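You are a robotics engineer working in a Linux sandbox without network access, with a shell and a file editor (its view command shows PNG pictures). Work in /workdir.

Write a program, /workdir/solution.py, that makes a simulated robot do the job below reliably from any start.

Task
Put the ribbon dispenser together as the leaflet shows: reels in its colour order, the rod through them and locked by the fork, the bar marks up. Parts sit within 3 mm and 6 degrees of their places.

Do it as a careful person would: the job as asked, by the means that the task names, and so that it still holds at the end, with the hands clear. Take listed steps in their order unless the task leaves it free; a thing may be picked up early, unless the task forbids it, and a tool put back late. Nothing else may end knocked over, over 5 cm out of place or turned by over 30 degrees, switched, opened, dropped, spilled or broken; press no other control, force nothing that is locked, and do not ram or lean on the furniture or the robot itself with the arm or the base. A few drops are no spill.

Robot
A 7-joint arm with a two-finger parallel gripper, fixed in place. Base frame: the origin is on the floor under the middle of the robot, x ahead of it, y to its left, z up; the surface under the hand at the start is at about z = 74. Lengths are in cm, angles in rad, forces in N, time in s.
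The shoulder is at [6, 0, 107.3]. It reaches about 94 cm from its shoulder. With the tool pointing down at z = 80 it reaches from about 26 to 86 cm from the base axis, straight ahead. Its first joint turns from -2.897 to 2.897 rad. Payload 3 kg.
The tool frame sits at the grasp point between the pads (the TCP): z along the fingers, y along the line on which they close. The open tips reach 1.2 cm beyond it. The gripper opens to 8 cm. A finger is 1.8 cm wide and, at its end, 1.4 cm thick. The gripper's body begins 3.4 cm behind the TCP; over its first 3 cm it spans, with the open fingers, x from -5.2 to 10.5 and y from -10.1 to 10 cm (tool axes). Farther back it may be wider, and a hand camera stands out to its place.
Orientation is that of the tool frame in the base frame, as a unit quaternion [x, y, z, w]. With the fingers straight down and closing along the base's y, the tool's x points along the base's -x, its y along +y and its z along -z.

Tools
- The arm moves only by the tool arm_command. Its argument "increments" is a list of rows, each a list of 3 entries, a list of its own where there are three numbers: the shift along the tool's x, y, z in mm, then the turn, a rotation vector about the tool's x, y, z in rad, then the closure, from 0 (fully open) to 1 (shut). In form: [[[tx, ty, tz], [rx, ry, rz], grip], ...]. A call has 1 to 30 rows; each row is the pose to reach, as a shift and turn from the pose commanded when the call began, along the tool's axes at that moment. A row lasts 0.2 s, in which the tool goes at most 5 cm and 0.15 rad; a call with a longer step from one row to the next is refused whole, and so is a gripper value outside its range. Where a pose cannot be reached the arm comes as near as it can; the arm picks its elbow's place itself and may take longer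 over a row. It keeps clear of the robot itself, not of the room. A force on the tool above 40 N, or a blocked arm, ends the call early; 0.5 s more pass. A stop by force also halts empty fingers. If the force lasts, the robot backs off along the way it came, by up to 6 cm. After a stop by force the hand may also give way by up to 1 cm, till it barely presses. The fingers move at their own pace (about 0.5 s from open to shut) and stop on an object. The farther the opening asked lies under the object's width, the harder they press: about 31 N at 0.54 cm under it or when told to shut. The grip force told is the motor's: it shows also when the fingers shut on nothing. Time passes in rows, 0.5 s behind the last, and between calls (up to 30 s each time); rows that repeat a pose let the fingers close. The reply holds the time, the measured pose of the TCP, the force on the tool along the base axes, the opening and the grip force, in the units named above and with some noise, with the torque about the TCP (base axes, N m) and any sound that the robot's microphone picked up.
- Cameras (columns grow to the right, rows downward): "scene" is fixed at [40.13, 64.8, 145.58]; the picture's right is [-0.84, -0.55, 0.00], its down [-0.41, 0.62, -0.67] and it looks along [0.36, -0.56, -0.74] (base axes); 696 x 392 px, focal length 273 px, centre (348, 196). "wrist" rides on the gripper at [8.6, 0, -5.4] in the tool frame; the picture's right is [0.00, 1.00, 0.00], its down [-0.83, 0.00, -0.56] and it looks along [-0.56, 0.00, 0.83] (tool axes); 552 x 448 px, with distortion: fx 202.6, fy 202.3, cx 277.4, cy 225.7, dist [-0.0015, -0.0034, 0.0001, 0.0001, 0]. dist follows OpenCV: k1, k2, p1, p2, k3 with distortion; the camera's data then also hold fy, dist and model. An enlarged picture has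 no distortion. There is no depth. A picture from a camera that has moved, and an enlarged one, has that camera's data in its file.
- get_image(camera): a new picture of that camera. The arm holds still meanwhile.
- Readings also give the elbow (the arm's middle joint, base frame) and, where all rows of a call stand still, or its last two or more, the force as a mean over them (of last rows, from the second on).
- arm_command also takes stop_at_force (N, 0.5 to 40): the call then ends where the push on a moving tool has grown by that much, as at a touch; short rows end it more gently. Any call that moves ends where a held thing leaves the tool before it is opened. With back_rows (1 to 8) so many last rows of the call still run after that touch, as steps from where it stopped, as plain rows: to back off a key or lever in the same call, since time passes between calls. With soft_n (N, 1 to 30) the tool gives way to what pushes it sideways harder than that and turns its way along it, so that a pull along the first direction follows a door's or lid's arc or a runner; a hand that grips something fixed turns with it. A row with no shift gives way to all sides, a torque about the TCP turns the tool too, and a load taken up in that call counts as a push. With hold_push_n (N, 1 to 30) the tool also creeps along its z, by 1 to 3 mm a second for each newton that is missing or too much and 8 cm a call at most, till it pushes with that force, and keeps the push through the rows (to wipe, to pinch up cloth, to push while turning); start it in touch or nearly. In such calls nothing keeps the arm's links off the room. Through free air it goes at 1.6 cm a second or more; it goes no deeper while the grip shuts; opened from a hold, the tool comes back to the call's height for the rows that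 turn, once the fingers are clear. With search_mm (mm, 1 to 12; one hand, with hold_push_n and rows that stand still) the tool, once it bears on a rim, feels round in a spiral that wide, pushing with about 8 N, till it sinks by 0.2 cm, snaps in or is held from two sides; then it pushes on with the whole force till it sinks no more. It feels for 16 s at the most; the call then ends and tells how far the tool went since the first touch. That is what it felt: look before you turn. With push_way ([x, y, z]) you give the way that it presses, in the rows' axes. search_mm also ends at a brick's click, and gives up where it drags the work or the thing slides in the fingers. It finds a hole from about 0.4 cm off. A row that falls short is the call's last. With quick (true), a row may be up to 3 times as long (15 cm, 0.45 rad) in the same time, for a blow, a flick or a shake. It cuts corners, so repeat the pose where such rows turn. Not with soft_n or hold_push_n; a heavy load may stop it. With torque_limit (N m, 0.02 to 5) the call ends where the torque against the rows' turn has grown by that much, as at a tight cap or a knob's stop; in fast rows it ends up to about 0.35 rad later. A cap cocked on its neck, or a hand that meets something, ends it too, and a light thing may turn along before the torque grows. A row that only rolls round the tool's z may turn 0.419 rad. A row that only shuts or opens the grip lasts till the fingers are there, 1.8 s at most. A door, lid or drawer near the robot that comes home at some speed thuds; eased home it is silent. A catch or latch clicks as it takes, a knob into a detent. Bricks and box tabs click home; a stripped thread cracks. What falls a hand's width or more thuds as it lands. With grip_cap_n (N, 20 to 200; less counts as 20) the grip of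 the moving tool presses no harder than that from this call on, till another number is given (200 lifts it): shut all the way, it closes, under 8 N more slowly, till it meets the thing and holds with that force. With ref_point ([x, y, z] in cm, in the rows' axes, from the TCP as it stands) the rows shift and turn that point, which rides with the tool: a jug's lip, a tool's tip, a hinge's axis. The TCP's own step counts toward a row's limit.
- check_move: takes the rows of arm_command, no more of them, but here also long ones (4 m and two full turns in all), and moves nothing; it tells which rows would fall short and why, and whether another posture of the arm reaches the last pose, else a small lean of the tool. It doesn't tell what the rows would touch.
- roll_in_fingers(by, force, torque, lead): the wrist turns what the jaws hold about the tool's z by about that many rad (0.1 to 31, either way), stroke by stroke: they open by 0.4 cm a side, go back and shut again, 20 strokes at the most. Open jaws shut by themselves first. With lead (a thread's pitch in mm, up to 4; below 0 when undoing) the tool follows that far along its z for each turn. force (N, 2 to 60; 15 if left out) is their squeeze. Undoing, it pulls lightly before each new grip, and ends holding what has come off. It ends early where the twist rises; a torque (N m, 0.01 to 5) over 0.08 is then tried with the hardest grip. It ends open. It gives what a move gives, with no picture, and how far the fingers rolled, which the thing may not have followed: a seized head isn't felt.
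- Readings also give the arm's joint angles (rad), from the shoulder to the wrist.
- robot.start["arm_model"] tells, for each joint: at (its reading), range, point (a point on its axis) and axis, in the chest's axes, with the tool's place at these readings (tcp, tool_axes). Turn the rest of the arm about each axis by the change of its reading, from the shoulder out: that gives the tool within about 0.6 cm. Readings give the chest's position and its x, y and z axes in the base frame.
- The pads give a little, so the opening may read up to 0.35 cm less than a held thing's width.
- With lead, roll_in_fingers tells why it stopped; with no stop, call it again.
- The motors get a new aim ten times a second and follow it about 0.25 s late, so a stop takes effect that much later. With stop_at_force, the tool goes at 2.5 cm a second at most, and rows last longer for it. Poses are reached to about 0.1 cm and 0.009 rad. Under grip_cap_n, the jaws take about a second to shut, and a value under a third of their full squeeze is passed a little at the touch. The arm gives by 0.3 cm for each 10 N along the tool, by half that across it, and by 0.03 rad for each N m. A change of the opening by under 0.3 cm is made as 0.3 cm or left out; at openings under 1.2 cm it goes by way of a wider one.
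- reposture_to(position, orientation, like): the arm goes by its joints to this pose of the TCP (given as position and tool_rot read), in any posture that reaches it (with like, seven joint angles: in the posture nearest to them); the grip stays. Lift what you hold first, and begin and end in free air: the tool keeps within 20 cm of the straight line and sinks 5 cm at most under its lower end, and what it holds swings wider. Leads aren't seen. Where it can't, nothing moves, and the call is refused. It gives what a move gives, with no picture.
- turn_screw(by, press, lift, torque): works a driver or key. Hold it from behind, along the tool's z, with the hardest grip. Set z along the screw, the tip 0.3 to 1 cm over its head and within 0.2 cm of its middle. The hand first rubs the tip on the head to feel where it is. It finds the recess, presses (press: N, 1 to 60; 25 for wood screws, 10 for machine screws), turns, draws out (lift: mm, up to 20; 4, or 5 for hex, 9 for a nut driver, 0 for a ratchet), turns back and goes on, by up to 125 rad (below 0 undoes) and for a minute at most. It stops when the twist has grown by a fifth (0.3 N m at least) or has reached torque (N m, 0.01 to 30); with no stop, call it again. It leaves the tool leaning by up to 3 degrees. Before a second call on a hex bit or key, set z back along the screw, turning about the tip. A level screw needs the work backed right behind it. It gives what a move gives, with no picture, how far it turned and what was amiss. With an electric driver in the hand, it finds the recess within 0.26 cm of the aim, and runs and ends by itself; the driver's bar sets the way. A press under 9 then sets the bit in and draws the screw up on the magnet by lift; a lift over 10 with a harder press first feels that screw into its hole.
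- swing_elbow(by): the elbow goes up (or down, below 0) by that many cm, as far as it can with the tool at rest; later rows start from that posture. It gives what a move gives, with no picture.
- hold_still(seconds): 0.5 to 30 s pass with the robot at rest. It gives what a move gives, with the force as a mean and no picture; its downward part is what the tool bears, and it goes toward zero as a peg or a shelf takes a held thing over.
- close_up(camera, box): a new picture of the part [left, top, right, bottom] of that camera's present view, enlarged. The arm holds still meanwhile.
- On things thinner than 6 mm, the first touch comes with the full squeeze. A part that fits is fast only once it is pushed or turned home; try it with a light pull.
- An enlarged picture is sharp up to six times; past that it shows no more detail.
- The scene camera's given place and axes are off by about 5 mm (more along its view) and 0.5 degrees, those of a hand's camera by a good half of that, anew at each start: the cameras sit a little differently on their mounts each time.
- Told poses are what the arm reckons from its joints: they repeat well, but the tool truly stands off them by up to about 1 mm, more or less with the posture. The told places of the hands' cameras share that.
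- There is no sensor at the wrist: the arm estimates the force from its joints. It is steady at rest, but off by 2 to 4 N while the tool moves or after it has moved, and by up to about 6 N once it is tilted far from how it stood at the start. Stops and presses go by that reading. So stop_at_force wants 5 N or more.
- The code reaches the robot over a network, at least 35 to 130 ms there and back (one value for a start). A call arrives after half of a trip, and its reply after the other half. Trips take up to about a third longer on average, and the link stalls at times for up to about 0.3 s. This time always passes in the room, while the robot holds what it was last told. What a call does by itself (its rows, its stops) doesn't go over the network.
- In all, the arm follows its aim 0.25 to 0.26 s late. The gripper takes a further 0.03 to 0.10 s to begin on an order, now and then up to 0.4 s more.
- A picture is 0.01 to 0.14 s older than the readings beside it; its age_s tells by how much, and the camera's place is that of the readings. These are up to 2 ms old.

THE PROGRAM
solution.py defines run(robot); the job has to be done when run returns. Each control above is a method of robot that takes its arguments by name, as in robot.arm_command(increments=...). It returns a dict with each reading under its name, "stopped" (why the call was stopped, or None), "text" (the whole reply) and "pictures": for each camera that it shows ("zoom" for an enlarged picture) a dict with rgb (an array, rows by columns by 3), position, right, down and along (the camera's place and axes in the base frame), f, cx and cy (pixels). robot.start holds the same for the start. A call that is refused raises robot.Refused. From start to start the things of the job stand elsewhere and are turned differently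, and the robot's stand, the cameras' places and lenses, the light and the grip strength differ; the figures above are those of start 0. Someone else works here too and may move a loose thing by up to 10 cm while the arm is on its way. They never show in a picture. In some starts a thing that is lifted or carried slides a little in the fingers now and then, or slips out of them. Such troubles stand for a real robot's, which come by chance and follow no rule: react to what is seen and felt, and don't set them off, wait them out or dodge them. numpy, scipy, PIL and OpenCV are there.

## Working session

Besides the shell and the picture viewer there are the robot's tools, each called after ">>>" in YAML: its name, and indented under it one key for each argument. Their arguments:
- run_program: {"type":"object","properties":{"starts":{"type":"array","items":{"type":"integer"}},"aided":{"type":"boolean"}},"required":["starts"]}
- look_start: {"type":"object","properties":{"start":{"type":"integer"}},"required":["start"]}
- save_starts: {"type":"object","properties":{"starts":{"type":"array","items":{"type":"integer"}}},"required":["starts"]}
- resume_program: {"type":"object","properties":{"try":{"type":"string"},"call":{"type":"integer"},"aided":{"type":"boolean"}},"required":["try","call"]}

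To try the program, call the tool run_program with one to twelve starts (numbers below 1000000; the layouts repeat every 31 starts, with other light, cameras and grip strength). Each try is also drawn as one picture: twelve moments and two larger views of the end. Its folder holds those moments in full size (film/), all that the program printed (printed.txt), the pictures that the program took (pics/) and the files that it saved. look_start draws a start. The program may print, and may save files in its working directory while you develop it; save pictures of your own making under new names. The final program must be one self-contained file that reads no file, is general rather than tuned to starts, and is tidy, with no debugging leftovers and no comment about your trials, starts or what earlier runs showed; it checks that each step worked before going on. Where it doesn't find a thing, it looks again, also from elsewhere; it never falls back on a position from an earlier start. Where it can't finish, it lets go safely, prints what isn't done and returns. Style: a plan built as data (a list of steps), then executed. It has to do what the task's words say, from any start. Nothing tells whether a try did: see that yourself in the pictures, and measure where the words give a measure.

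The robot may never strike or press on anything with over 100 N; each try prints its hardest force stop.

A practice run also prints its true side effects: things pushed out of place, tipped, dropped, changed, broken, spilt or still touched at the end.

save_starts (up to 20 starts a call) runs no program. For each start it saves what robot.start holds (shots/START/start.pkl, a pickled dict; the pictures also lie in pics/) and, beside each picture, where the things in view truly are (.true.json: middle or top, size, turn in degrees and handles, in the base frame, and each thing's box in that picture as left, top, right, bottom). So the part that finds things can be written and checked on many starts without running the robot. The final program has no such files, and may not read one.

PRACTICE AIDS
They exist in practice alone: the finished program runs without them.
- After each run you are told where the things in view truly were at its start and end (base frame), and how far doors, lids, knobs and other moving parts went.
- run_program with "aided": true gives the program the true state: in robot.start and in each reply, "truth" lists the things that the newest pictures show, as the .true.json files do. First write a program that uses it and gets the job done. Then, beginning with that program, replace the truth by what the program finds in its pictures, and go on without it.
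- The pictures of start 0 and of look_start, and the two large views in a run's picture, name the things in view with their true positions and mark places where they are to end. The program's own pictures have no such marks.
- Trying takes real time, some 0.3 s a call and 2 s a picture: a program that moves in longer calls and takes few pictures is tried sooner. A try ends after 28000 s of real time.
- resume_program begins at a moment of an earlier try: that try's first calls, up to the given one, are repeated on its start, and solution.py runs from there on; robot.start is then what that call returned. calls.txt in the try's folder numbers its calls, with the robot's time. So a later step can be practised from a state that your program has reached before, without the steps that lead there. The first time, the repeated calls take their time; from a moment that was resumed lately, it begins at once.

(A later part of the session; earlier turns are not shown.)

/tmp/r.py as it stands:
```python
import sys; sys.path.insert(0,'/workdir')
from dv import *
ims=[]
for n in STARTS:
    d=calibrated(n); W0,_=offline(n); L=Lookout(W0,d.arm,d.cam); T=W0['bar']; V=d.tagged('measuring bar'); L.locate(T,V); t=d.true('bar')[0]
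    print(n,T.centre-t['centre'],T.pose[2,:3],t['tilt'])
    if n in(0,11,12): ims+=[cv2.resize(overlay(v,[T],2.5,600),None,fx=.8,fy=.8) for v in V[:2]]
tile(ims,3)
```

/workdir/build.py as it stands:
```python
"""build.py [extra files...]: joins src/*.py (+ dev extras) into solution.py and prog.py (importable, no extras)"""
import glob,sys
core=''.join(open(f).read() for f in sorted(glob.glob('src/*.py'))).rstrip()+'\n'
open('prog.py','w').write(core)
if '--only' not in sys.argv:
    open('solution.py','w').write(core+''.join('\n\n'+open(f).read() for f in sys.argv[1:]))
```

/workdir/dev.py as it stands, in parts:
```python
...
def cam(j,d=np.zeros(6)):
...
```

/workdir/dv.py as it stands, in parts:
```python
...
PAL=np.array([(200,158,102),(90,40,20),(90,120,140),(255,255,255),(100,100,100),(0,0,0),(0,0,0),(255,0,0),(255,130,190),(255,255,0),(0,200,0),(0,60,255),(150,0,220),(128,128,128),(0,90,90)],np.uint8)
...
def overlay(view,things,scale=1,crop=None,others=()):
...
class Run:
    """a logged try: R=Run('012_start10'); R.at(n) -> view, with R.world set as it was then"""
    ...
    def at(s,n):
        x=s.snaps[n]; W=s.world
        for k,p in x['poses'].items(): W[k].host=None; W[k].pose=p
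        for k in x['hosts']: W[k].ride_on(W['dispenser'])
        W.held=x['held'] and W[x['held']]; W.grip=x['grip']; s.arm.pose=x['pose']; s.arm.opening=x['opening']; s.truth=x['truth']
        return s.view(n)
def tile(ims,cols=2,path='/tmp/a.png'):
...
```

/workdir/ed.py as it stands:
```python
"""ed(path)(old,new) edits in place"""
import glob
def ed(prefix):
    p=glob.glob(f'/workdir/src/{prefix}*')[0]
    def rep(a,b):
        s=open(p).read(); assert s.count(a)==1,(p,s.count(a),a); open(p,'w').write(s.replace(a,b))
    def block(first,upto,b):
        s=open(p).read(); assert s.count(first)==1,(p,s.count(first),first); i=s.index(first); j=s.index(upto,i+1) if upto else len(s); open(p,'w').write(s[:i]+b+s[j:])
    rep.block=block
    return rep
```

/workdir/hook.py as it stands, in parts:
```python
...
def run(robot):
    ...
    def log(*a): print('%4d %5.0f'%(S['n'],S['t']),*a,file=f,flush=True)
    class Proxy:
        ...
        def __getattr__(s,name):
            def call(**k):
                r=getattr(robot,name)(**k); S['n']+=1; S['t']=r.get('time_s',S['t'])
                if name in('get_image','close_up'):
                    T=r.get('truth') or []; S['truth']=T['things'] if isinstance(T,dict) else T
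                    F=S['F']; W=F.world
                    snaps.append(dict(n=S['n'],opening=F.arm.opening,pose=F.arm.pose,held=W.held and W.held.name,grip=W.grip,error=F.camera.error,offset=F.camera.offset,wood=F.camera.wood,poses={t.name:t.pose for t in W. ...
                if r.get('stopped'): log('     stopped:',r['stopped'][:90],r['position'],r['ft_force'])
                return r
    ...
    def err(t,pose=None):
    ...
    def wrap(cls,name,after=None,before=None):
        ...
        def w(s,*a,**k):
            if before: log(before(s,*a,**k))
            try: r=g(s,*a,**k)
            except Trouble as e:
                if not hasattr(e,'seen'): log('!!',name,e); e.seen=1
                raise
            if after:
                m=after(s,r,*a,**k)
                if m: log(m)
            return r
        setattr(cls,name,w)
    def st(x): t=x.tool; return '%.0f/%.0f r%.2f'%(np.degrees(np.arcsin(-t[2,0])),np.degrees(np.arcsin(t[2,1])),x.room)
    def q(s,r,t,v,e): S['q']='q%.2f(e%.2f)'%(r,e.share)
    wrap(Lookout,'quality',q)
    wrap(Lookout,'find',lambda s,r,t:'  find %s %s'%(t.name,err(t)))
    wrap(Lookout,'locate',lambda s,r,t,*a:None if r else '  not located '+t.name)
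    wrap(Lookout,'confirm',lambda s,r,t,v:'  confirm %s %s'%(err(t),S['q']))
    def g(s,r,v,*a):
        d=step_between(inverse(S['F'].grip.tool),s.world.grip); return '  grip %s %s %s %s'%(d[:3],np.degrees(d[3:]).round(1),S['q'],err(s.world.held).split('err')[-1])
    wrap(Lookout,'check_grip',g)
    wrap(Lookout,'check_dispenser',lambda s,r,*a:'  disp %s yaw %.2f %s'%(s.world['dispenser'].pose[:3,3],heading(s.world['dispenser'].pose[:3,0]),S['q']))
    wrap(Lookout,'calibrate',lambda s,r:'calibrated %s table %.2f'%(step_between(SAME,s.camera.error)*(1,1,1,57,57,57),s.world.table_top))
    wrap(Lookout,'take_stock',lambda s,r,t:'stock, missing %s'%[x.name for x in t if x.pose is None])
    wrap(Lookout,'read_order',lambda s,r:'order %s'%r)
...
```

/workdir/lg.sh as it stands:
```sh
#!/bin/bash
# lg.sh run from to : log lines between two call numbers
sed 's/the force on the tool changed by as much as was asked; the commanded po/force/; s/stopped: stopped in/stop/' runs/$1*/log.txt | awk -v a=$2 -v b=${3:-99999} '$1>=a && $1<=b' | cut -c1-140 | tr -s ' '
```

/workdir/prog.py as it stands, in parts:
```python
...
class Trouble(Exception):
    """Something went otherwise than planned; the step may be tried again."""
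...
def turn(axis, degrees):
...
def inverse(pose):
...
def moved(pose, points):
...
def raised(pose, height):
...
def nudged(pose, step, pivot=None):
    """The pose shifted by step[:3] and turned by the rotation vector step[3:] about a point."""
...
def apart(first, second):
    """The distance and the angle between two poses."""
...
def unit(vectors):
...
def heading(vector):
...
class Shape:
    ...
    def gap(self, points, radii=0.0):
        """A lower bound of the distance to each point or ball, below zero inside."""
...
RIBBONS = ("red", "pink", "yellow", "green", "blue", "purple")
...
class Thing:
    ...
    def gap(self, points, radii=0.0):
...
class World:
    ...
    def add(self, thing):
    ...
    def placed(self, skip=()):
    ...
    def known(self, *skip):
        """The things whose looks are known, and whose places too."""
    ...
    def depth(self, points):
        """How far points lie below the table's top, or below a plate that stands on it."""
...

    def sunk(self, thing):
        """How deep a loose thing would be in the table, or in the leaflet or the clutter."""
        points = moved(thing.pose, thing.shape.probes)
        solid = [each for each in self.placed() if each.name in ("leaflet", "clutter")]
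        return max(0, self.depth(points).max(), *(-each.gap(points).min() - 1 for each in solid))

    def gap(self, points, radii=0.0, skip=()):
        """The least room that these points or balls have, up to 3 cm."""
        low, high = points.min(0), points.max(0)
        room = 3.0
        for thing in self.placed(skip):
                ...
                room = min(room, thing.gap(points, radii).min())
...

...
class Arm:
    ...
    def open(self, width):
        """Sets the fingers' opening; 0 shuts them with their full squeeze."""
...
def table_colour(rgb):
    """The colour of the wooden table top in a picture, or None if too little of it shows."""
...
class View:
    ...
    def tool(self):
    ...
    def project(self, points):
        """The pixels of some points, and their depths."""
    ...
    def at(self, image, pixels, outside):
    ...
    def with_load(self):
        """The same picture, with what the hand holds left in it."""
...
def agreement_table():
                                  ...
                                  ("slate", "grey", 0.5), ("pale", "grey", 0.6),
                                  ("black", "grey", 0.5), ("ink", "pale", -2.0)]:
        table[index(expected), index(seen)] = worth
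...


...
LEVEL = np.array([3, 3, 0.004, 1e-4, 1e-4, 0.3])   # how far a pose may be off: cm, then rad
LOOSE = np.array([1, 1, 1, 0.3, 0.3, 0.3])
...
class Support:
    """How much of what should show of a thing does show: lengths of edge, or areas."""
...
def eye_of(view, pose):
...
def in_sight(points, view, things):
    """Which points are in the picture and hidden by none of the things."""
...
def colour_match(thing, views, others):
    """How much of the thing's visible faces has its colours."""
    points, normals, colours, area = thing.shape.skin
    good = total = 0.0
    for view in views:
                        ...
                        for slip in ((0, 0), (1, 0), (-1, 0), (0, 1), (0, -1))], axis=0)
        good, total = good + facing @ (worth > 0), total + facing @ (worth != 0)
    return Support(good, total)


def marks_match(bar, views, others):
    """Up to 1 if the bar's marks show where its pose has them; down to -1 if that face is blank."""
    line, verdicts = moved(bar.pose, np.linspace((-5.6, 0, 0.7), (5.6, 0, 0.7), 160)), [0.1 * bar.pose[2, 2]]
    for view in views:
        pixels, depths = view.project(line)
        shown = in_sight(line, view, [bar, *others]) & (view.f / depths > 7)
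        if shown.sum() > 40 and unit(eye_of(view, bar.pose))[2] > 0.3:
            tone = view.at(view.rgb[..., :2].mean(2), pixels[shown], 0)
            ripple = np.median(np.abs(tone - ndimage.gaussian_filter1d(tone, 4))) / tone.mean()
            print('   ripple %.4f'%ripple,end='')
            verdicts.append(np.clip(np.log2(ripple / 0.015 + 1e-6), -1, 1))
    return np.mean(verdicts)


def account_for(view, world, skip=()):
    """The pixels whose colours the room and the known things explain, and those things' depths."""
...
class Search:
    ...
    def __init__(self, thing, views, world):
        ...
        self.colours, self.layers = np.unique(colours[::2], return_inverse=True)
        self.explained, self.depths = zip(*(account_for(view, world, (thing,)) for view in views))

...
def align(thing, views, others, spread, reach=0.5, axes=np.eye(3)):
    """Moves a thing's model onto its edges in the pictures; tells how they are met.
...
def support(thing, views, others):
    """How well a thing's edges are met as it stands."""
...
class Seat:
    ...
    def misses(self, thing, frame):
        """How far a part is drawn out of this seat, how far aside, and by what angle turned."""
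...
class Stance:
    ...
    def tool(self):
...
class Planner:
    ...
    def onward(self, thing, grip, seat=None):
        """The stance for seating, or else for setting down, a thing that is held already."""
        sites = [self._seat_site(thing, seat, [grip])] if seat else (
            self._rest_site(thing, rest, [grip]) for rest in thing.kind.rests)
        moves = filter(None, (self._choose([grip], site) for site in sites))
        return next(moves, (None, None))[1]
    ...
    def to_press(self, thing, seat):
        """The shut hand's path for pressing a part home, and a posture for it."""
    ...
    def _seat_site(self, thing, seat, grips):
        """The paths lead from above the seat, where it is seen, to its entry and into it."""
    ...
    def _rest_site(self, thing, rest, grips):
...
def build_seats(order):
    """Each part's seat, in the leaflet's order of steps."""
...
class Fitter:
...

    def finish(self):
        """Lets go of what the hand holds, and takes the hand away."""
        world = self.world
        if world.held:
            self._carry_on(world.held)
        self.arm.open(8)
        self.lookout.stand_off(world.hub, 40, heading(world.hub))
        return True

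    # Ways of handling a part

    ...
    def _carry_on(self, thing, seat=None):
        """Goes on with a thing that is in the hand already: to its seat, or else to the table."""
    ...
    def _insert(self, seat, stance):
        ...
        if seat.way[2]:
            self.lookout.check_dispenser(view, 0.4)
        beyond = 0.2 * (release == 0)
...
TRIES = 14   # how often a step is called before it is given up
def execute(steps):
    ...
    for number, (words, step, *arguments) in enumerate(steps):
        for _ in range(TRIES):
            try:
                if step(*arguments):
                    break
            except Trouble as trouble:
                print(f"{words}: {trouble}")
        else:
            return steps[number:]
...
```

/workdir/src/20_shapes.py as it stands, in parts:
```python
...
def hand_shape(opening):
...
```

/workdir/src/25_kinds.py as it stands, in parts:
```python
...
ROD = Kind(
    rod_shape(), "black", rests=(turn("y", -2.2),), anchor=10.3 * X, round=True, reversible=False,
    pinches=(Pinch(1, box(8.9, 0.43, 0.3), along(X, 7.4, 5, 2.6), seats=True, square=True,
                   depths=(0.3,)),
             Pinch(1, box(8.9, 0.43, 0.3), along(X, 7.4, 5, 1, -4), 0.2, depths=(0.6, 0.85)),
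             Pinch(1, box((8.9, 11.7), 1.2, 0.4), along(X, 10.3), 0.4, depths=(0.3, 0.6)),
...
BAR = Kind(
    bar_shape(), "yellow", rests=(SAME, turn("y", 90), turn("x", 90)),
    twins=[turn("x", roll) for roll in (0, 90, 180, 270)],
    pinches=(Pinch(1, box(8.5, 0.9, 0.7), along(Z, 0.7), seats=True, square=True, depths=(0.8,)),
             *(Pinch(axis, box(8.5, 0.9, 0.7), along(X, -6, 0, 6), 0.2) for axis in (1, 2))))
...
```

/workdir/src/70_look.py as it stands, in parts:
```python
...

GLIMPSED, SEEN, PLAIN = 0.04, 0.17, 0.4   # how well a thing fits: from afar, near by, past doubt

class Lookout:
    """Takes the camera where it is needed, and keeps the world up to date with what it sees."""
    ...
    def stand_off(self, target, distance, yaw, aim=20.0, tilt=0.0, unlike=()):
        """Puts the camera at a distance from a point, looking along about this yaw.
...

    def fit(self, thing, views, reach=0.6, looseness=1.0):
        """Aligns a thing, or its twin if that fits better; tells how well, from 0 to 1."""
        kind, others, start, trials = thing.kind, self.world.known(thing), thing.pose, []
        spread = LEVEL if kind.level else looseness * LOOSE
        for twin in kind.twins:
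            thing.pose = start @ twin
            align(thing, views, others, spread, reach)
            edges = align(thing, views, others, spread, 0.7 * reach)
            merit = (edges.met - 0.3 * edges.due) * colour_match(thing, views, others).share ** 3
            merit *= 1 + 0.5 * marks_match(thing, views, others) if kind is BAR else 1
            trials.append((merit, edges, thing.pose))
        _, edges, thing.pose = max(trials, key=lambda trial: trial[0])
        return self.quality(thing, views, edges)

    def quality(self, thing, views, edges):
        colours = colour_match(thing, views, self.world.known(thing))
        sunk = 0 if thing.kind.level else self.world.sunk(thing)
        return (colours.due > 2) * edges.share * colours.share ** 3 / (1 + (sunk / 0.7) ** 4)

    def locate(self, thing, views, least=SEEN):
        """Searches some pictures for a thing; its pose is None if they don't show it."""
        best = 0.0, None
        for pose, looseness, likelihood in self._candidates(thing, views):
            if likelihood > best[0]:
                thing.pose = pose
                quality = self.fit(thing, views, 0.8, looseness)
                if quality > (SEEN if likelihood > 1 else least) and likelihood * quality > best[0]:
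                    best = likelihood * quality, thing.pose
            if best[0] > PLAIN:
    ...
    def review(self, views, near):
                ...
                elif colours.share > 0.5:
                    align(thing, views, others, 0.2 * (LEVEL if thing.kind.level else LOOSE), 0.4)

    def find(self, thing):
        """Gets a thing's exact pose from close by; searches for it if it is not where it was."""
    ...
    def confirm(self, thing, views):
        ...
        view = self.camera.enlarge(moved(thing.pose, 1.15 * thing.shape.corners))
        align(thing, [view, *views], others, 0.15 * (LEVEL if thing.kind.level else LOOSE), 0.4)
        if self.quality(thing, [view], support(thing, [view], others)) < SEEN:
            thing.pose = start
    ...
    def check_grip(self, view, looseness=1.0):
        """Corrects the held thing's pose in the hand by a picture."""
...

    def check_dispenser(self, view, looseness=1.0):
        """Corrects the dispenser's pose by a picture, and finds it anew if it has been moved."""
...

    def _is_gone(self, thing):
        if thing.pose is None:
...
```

```bash
cd /workdir && cat > /tmp/e.py <<'E'
import sys; sys.path.insert(0,'/workdir')
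from ed import ed
r=ed('60')
r.block('def marks_match','def account_for','''def marks_match(bar, views, others):
    """Up to 1 if the bar's marks show where its pose has them; down to -1 if that face is blank."""
    line = moved(bar.pose, np.linspace((-5.6, 0, 0.7), (5.6, 0, 0.7), 160))
    verdicts = [0.1 * bar.pose[2, 2]]
    for view in views:
        pixels, depths = view.project(line)
        shown = in_sight(line, view, [bar, *others]) & (view.f / depths > 7)
        if shown.sum() > 40 and unit(eye_of(view, bar.pose))[2] > 0.3:
            tone = view.at(view.rgb[..., :2].mean(2), pixels[shown], 0)
            ripple = np.median(np.abs(tone - ndimage.gaussian_filter1d(tone, 4))) / tone.mean()
            verdicts.append(np.clip(np.log2(ripple / 0.025 + 1e-6), -1, 1))
    return np.mean(verdicts)


''')
r=ed('30')
r('''    def sunk(self, thing):''','''    def laid_flat(self, thing):
        """The nearest pose in which a thing lies flat on the table, and how far off that is."""
        rotation = thing.pose[:3, :3]
        upright = max([*rotation.T, *-rotation.T], key=lambda axis: axis[2])
        spin = unit(np.cross(upright, Z)) * np.arccos(min(upright[2], 1))
        pose = nudged(thing.pose, np.r_[0, 0, 0, spin], thing.centre)
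        pose = raised(pose, self.table_top - moved(pose, thing.shape.corners)[:, 2].min())
        return pose, np.dot(apart(pose, thing.pose), (1, 0.04))

    def sunk(self, thing):''')
r=ed('70')
r.block('    def fit(self','    def quality','''    def fit(self, thing, views, reach=0.6, looseness=1.0):
        """Aligns a thing, or its twin if that fits better; tells how well, from 0 to 1."""
        kind, others, start, trials = thing.kind, self.world.known(thing), thing.pose, []

        def attempt(pose, spread, favour):
            thing.pose = pose
            align(thing, views, others, spread, reach)
            edges = align(thing, views, others, spread, 0.7 * reach)
            merit = (edges.met - 0.3 * edges.due) * colour_match(thing, views, others).share ** 3
            if kind is BAR:
                merit *= 1 + 0.5 * marks_match(thing, views, others)
            trials.append((favour * merit, edges, thing.pose))

        for twin in kind.twins:
            attempt(start @ twin, LEVEL if kind.level else looseness * LOOSE, 1.0)
            flat, distance = self.world.laid_flat(thing)
            if distance < 1 and not kind.level and kind is not ROD:
                attempt(flat, 0.2 * LEVEL, 1.3)
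        print('   ',[round(t[0],1) for t in trials])
        _, edges, thing.pose = max(trials, key=lambda trial: trial[0])
        return self.quality(thing, views, edges)

    def adjust(self, thing, views):
        """Aligns a thing whose pose is nearly right."""
        spread = LEVEL if self.world.laid_flat(thing)[1] < 0.04 else LOOSE
        align(thing, views, self.world.known(thing), 0.15 * spread, 0.4)

''')
r('''                    align(thing, views, others, 0.2 * (LEVEL if thing.kind.level else LOOSE), 0.4)''','''                    self.adjust(thing, views)''')
r('''        align(thing, [view, *views], others, 0.15 * (LEVEL if thing.kind.level else LOOSE), 0.4)''','''        self.adjust(thing, [view, *views])''')
E
python3 /tmp/e.py && python3 build.py --only && python3 /tmp/r.py | sed 's/np.float64//g'
```

```text
    [(75.1), (80.4), (25.9), (16.2), (52.9), (56.5), (25.7), (18.1)]
0 [0.032 0.001 0.   ] [ 0. -0.  1.] 0
    [(58.3), (75.4), (31.0), (15.1), (41.5), (53.7), (32.6), (12.6)]
1 [-0.037 -0.062  0.   ] [-0.  0.  1.] 0
    [(57.3), (72.7), (30.0), (15.7), (40.5), (51.5), (31.2), (15.6)]
3 [ 0.001  0.022 -0.   ] [-0. -0.  1.] 0
    [(76.7), (81.2), (27.7), (15.5), (54.4), (57.5), (27.4), (18.2)]
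4 [0.045 0.077 0.   ] [ 0. -0.  1.] 0
    [(77.3), (86.2), (33.1), (17.5), (54.8), (61.2), (32.8), (21.2)]
6 [ 0.033 -0.091  0.   ] [-0. -0.  1.] 0
    [(52.8), (82.7), (41.6), (14.6), (37.6), (58.2), (38.0), (14.6)]
7 [ 0.067  0.029 -0.   ] [ 0. -0.  1.] 0
    [(56.8), (72.8), (34.9), (19.5), (40.0), (51.3), (37.7), (19.4)]
10 [ 0.022 -0.012 -0.   ] [0. 0. 1.] 0
    [(72.2), (85.2), (31.4), (21.4), (51.1), (60.4), (29.3), (26.6)]
11 [ 0.06   0.043 -0.   ] [-0. -0.  1.] 0
    [(68.8), (74.4), (27.7), (15.7), (48.8), (52.7), (27.2), (14.9)]
12 [-0.008 -0.029  0.   ] [-0.  0.  1.] 0
    [(75.0), (81.5), (27.1), (16.7), (53.2), (57.4), (26.9), (13.8)]
13 [ 0.158 -0.045  0.   ] [-0.  0.  1.] 0
    [(75.1), (83.5), (27.2), (16.0), (53.7), (58.7), (27.2), (14.2)]
14 [-0.051  0.051  0.   ] [-0.  0.  1.] 0
    [(57.6), (62.6), (23.7), (12.7), (40.6), (44.4), (23.4), (12.6)]
19 [ 0.054  0.006 -0.   ] [-0. -0.  1.] 0
```

```bash
cd /workdir && for k in grip disp confirm; do echo $k; cat runs/014*/log.txt | grep "   $k " | grep -o 'q[0-9.]*(e[0-9.]*)' | sort | tr '\n' ' ' | cut -c1-420; echo; done; grep -h "!!" runs/014_start{4,10}/log.txt | cut -c1-110 | awk '{$1="";$2="";print}' | sort | uniq -c; grep -n -B3 -A1 "no longer" runs/014_start{4,10}/log.txt | cut -c1-150 | head -40
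```

```text
grip
q0.30(e0.75) q0.31(e0.81) q0.35(e0.65) q0.39(e0.75) q0.39(e0.81) q0.40(e0.84) q0.47(e0.86) q0.50(e0.79) q0.50(e0.83) q0.51(e0.70) q0.51(e0.80) q0.55(e0.76) q0.55(e0.81) q0.55(e0.85) q0.56(e0.79) q0.56(e0.83) q0.56(e0.88) q0.58(e0.75) q0.61(e0.70) q0.61(e0.78) q0.61(e0.80) q0.61(e0.86) q0.62(e0.82) q0.63(e0.74) q0.63(e0.85) q0.63(e0.87) q0.65(e0.76) q0.66(e0.75) q0.66(e0.76) q0.66(e0.77) q0.67(e0.75) q0.67(e0.77) q0.6

disp
q0.21(e0.56) q0.27(e0.69) q0.28(e0.55) q0.28(e0.62) q0.28(e0.64) q0.29(e0.65) q0.34(e0.52) q0.35(e0.57) q0.35(e0.58) q0.35(e0.69) q0.36(e0.69) q0.37(e0.76) q0.38(e0.56) q0.38(e0.57) q0.38(e0.63) q0.41(e0.58) q0.42(e0.57) q0.43(e0.58) q0.43(e0.63) q0.44(e0.65) q0.45(e0.52) q0.45(e0.57) q0.47(e0.52) q0.47(e0.65) q0.48(e0.58) q0.48(e0.63) q0.48(e0.67) q0.49(e0.62) q0.50(e0.56) q0.50(e0.58) q0.52(e0.62) q0.52(e0.64) q0.5

confirm
q0.30(e0.43) q0.34(e0.89) q0.44(e0.65) q0.57(e0.79) q0.65(e0.91) q0.67(e0.88) q0.68(e0.88) q0.68(e0.88) q0.73(e0.79) q0.73(e0.87) q0.73(e0.90) q0.77(e0.89) q0.78(e0.86) q0.79(e0.87) q0.79(e0.91) q0.79(e0.92) q0.80(e0.88) q0.81(e0.92) q0.81(e0.92) q0.82(e0.91) q0.82(e0.92) q0.83(e0.89) q0.83(e0.93) q0.83(e0.93) q0.84(e0.90) q0.85(e0.93) q0.88(e0.91) q0.89(e0.92) q0.93(e0.93) 

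      1   !! _insert the divider 1 has slid in the fingers
      2   !! _insert the rod has slid in the fingers
      2   !! check_dispenser the dispenser is no longer where it was
      9   !! find a move was refused: it found no way there; nothing moved
      3   !! find the rod is not to be found
     14   !! finish there is no way to set the rod down
     13   !! install there is no way to set the rod down
runs/014_start4/log.txt-108- 209   370   disp [35.45 46.17 73.97] yaw -151.29 q0.21(e0.56)
runs/014_start4/log.txt-109- 211   372   grip [0.03 0.04 0.03] [ 0.   0.2 -0. ] q0.47(e0.86) [ 0.03  0.05 -0.05]
runs/014_start4/log.txt-110- 215   378   find dispenser [35.48 47.42 77.17] err[ 0.08  0.02 -0.03]
runs/014_start4/log.txt:111: 215   378 !! check_dispenser the dispenser is no longer where it was
runs/014_start4/log.txt-112- 215   378 INSTALL yellow reel
--
runs/014_start4/log.txt-136- 263   461   disp [35.47 46.17 73.97] yaw -151.36 q0.28(e0.55)
runs/014_start4/log.txt-137- 265   462   grip [ 0.04  0.04 -0.03] [-0.  -0.4 -0.4] q0.56(e0.88) [ 0.05  0.03 -0.02]
runs/014_start4/log.txt-138- 269   469   find dispenser [35.48 47.43 77.18] err[ 0.08  0.03 -0.02]
runs/014_start4/log.txt:139: 269   469 !! check_dispenser the dispenser is no longer where it was
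runs/014_start4/log.txt-140- 269   469 INSTALL green reel
```

```bash
cd /workdir && cat > /tmp/e.py <<'E'
import sys; sys.path.insert(0,'/workdir')
from ed import ed
r=ed('70')
r("        print('   ',[round(t[0],1) for t in trials])\n","")
r('spread = LEVEL if self.world.laid_flat(thing)[1] < 0.04 else LOOSE','spread = LEVEL if thing.kind.level or self.world.laid_flat(thing)[1] < 0.04 else LOOSE')
E
python3 /tmp/e.py && python3 build.py --only && cat > /tmp/r.py <<'E'
import sys; sys.path.insert(0,'/workdir')
from dv import *
R=Run('014_start4'); ims=[]
for n in(209,211):
    v=R.at(n); D=R.world['dispenser']; print(colour_match(D,[v],R.world.known(D)),table_colour(v.rgb),R.cam.wood)
    ims+=[overlay(v,[D],1,others=R.world.known(D)),PAL[v.labels]]
tile(ims,2)
E
python3 /tmp/r.py
```

```text
Support(met=np.float64(64.40292253673393), due=np.float64(86.35214681606502)) [172. 113.  69.] [173. 115.  66.]
Support(met=np.float64(16.808657010295015), due=np.float64(32.14244791662976)) [234. 162. 111.] [173. 115.  66.]
```

View /tmp/a.png

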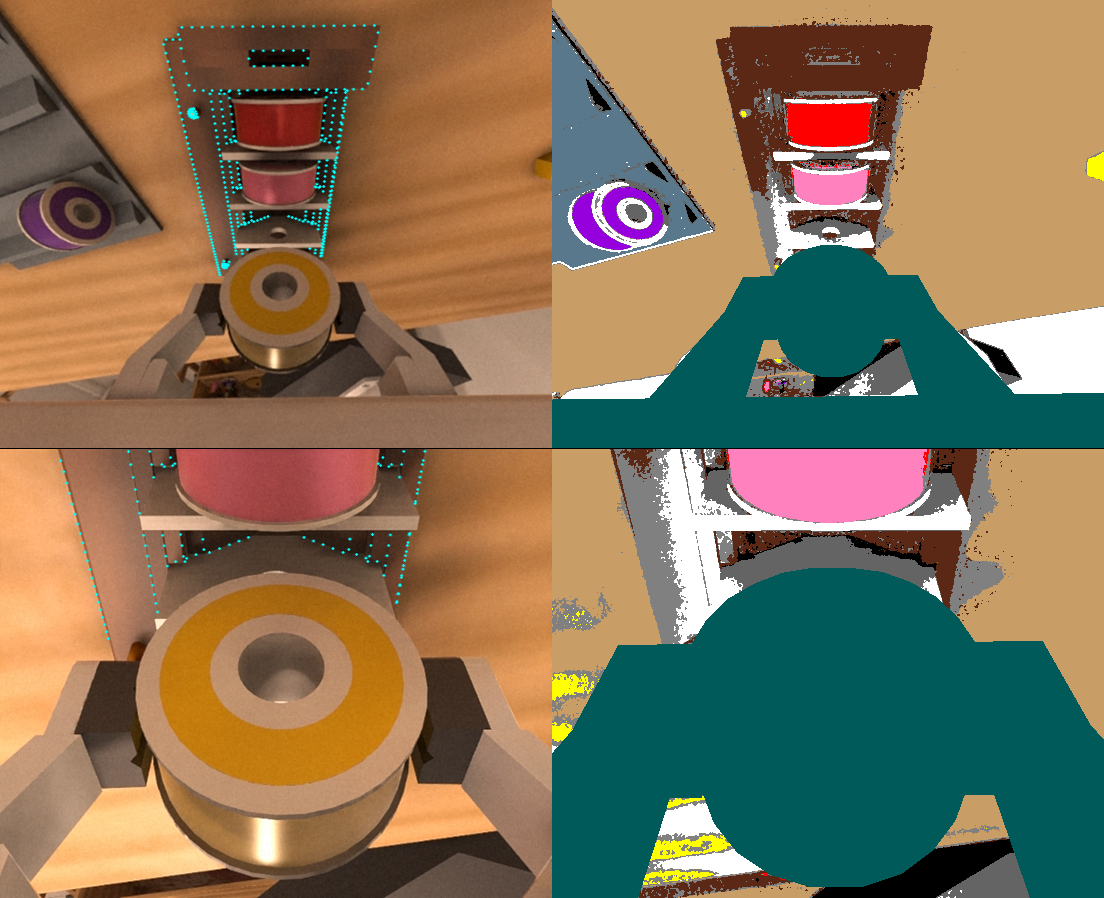

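```bash
cd /workdir && cat > /tmp/e.py <<'E'
import sys; sys.path.insert(0,'/workdir')
from ed import ed
r=ed('60')
r('''("black", "grey", 0.5), ("ink", "pale", -2.0)]:''','''("black", "grey", 0.5), ("ink", "pale", -2.0),
                                  ("walnut", "pale", -0.2), ("walnut", "grey", -0.1)]:''')
r('''        good, total = good + facing @ (worth > 0), total + facing @ (worth != 0)
    return Support(good, total)''','''        good, bad = good + facing @ (worth > 0), bad + facing @ np.clip(-2 * worth, 0, 1)
    return Support(good, good + bad)''')
r('good = total = 0.0','good = bad = 0.0')
r('''        self.explained, self.depths = zip(*(account_for(view, world, (thing,)) for view in views))''','''        skip = [thing, *(other for other in world.known() if other.host is thing)]
        self.explained, self.depths = zip(*(account_for(view, world, skip) for view in views))''')
r=ed('30')
r.block('    def sunk(self','    def gap(self, points, radii=0.0, skip','''    def plausibility(self, thing):
        """Below 1 if a thing would be in the table or the leaflet, or in or by the clutter."""
        points = moved(thing.pose, thing.shape.probes)
        gaps = {each.name: each.gap(points).min() for each in self.placed()
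                if each.name in ("leaflet", "clutter")}
        sunk = max(0, self.depth(points).max(), *(-gap - 1 for gap in gaps.values()))
        return (0.5 if gaps.get("clutter", 4) < 4 else 1) / (1 + (sunk / 0.7) ** 4)

''')
r=ed('70')
r('GLIMPSED, SEEN, PLAIN = 0.04, 0.17, 0.4 ','GLIMPSED, SEEN, PLAIN = 0.015, 0.11, 0.33')
r('''        sunk = 0 if thing.kind.level else self.world.sunk(thing)
        return (colours.due > 2) * edges.share * colours.share ** 3 / (1 + (sunk / 0.7) ** 4)''','''        plausibility = 1 if thing.kind.level else self.world.plausibility(thing)
        return (colours.due > 2) * edges.share ** 2 * colours.share ** 3 * plausibility''')
r.block('    def check_dispenser','    def _is_gone','''    def check_dispenser(self, view):
        """Corrects the dispenser's pose by a picture, and finds it anew if it has been moved."""
        dispenser = self.world["dispenser"]
        start = dispenser.pose
        if self.quality(dispenser, [view], self.adjust(dispenser, [view])) > PLAIN:
            return
        if not self.locate(dispenser, [view], SEEN / 2):
            dispenser.pose = start
        elif np.dot(apart(start, dispenser.pose), (1, 0.2)) < 1:
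            return
        self.find(dispenser)
        raise Trouble("the dispenser is no longer where it was")

''')
r('''        """Aligns a thing whose pose is nearly right."""''','''        """Aligns a thing whose pose is nearly right; tells how its edges are met."""''')
r('''        align(thing, views, self.world.known(thing), 0.15 * spread, 0.4)''','''        return align(thing, views, self.world.known(thing), 0.15 * spread, 0.4)''')
r('''        if self.quality(thing, [view], support(thing, [view], others)) < SEEN:''','''        if self.quality(thing, [view], support(thing, [view], others)) < 0.7 * SEEN:''')
r=ed('90')
r('''            self.lookout.check_dispenser(view, 0.4)''','''            align(dispenser, [view], world.known(dispenser), 0.03 * LEVEL, 0.24)''')
r.block('    def finish','    # Ways of','''    def finish(self):
        """Lets go of what the hand holds, and takes the hand away."""
        world = self.world
        if world.held:
            self._carry_on(world.held)
        self.lookout.stand_off(world.hub, 40, heading(world.hub))
        return True

''')
r=ed('80')
r('''        sites = [self._seat_site(thing, seat, [grip])] if seat else (
            self._rest_site(thing, rest, [grip]) for rest in thing.kind.rests)
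''','''        hanging = turn("y", 180) @ inverse(grip.tool)
        corners = np.vstack([thing.shape.corners, moved(grip.tool, hand_shape(0.5).corners)])
        rests = [*thing.kind.rests, raised(hanging, 0.3 - moved(hanging, corners)[:, 2].min())]
        sites = [self._seat_site(thing, seat, [grip])] if seat else (
            self._rest_site(thing, rest, [grip]) for rest in rests)
''')
# a trouble is told once
r=ed('90')
r('''        for _ in range(TRIES):
            try:
                if step(*arguments):
                    break
            except Trouble as trouble:
                print(f"{words}: {trouble}")
''','''        told = set()
        for _ in range(TRIES):
            try:
                if step(*arguments):
                    break
            except Trouble as trouble:
                if str(trouble) not in told:
                    print(f"{words}: {trouble}")
                told.add(str(trouble))
''')
E
python3 /tmp/e.py && python3 - <<'E'
s=open('/workdir/hook.py').read()
s=s.replace("""                    F=S['F']; W=F.world
""","""                    F=S['F']; W=F.world; r['pictures']['zoom' if name=='close_up' else 'wrist']['n']=S['n']
""")
s=s.replace("pose=F.arm.pose,held","pose=F.arm.pose,joints=F.arm.joints,held")
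s=s.replace("""def q(s,r,t,v,e): S['q']='q%.2f(e%.2f)'%(r,e.share)""","""def q(s,r,t,v,e): S['q']='q%.2f(e%.2f)'%(r,e.share); S.setdefault('qs',[]).append((round(r,2),round(e.share,2)))
    def loc(s,r,t,v,*a):
        qs=S.pop('qs',[]); b='q%.2f(e%.2f)/%d'%(*max(qs or [(0,0)]),len(qs)); S['b']=b
        return None if r else '  not located %s %s in %s'%(t.name,b,[x.picture.get('n') for x in v][:3])""")
s=s.replace("""'  find %s %s'%(t.name,err(t)))""","""'  find %s %s %s %s'%(t.name,err(t),S.get('fb'),[x.picture.get('n') for x in r]))
    wrap(Lookout,'review',before=lambda s,*a:S.update(fb=S['b']))
    wrap(Lookout,'close_views',lambda s,r,t:S.update(qs=[]))""")
s=s.replace("""wrap(Lookout,'locate',lambda s,r,t,*a:None if r else '  not located '+t.name)""","wrap(Lookout,'locate',loc)")
s=s.replace("if before: log(before(s,*a,**k))","if before and (m:=before(s,*a,**k)): log(m)")
open('/workdir/hook.py','w').write(s)
s=open('/workdir/dv.py').read()
s=s.replace("s.truth=x['truth']\n","s.truth=x['truth']; s.arm.joints=x.get('joints',s.arm.joints)\n")
open('/workdir/dv.py','w').write(s)
E
python3 build.py hook.py && cat > /tmp/r.py <<'E'
import sys; sys.path.insert(0,'/workdir')
from dv import *
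for name in('014_start4','014_start10'):
  R=Run(name); W=R.world
  for n,x in R.snaps.items():
    if x['held']=='rod' and n<420:
        v=R.at(n); g0=W.grip
        try: R.look.check_grip(v)
        except Trouble as e: print(e)
        T=W.held; T.pose=v.tool@W.grip; t=[t for t in R.truth if 'rod' in t['name']]
        print(name,n,int(v.f),inverse(W.grip)[:3,3],'pitch %.1f'%np.degrees(W.grip[2,0]),'was',inverse(g0)[:3,3],t and T.centre-t[0]['centre'],R.snaps[n]['opening'],'c%.2f'%colour_match(T,[v.with_load()],[]).share)
        if n>330 and name.endswith('4'): pass
R=Run('014_start10'); R.at(280) if 280 in R.snaps else None
E
python3 /tmp/r.py | head -20; ./lg.sh 014_start10 250 292
```

```text
014_start4 319 202 [ 7.45  -0.042  0.213] pitch -0.1 was [ 7.4 -0.   0.3] [ 0.081  0.099 -0.072] 0.78 c0.91
014_start10 278 202 [ 7.357 -0.003  0.272] pitch 0.2 was [ 7.4 -0.   0.3] [ 0.043 -0.033 -0.098] 0.77 c0.90
014_start10 280 202 [ 7.803 -0.012  0.077] pitch 1.5 was [ 7.798 -0.011  0.045] [ 0.368 -0.264  0.344] 0.77 c0.88
014_start10 282 217 [ 7.831 -0.003  0.075] pitch 1.5 was [ 7.944 -0.014  0.002] [ 0.396 -0.283  0.289] 0.77 c0.90
 253 418 took 5.12
 253 418 insert 0/0 r0.27
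 255 421 grip [-0.1 0. 0.02] [0. 0.1 0.1] q0.61(e0.78) [-0.03 0.01 -0.04]
 255 421 disp [38.89 44.72 73.98] yaw 147.34 q0.43(e0.58)
 257 422 grip [-0.05 0. -0.02] [ 0. -0.1 -0. ] q0.63(e0.85) [-0.01 0.02 0.01]
 257 422 disp [38.86 44.74 73.98] yaw 147.24 q0.47(e0.65)
 259 428 misses [-0.02 0.01 0.25] [ 0. -0.01 -0.02]
 261 431 INSTALL blue reel
 265 435 find blue reel [33.09 48.44 77.95] err[-0.01 0.04 -0.05]
 265 435 misses [-0.05 0.07 0.85] [ 0.07 -0.01 -0.05]
 265 435 INSTALL rod
 269 441 find rod [66.4 30.15 76.48] err[ 0.1 0.05 -0.32]
 269 441 misses [-31.49 2.91 174.29] [-31.49 -2.48 -1.52]
 269 441 take w0.86 c0.0 0/-0 r0.57
 272 446 confirm [66.25 30.15 76.74] err[-0.05 0.05 -0.06] q0.44(e0.65)
 276 454 took 0.78
 276 454 insert 0/-0 r0.49
 278 458 grip [ 0.4 -0. -0.48] [ 0. 1.7 -0.1] q0.39(e0.81) [ 0.41 -0.27 0.32]
 278 458 disp [38.91 44.72 73.98] yaw 147.38 q0.59(e0.66)
 278 458 !! _insert the rod has slid in the fingers
 278 458 INSTALL rod
 278 458 insert 2/0 r0.15
 280 460 grip [ 0.14 -0. -0.04] [ 0. -0. -0.] q0.40(e0.84) [ 0.48 -0.34 0.45]
 280 460 disp [38.92 44.74 73.98] yaw 147.42 q0.52(e0.67)
 282 465 grip [-0.08 -0.01 0.24] [ 0. -1.2 0.1] q0.35(e0.65) [ 0.3 -0.22 0.12]
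 285 476 misses [2.95 0.04 0.06] [2.95 0.01 0.04]
 287 479 INSTALL rod
 291 484 not located rod
```

```bash
cd /workdir && cat > /tmp/r.py <<'E'
import sys; sys.path.insert(0,'/workdir')
from dv import *
R=Run('014_start10'); W=R.world; R.at(289); V=[R.view(289),R.view(291)]; T=W['rod']
q0=Lookout.quality
def q(s,t,v,e):
    r=q0(s,t,v,e); print('  cand',t.centre,t.pose[2,:3],'e%.2f c%.2f q%.2f'%(e.share,colour_match(t,v,s.world.known(t)).share,r)); return r
Lookout.quality=q
print(R.look.locate(T,V),[t['centre'] for t in R.truth if 'rod' in t['name']]); seats=build_seats(RIBBONS[:5]); print(seats['rod'].misses(T,W['dispenser'].pose))
print(R.planner.to_press(T,seats['rod'])[1])
E
python3 /tmp/r.py
```

```text
  cand [35.687 46.732 77.888] [-0.022 -0.002  1.   ] e0.70 c0.91 q0.37
True [[35.7, 46.7, 78.0]]
(np.float64(3.329033422230312), np.float64(0.12501386595754765), np.float64(1.303745131614897))
[ 1.237  0.46   0.     2.144  0.     0.538 -1.335]
```

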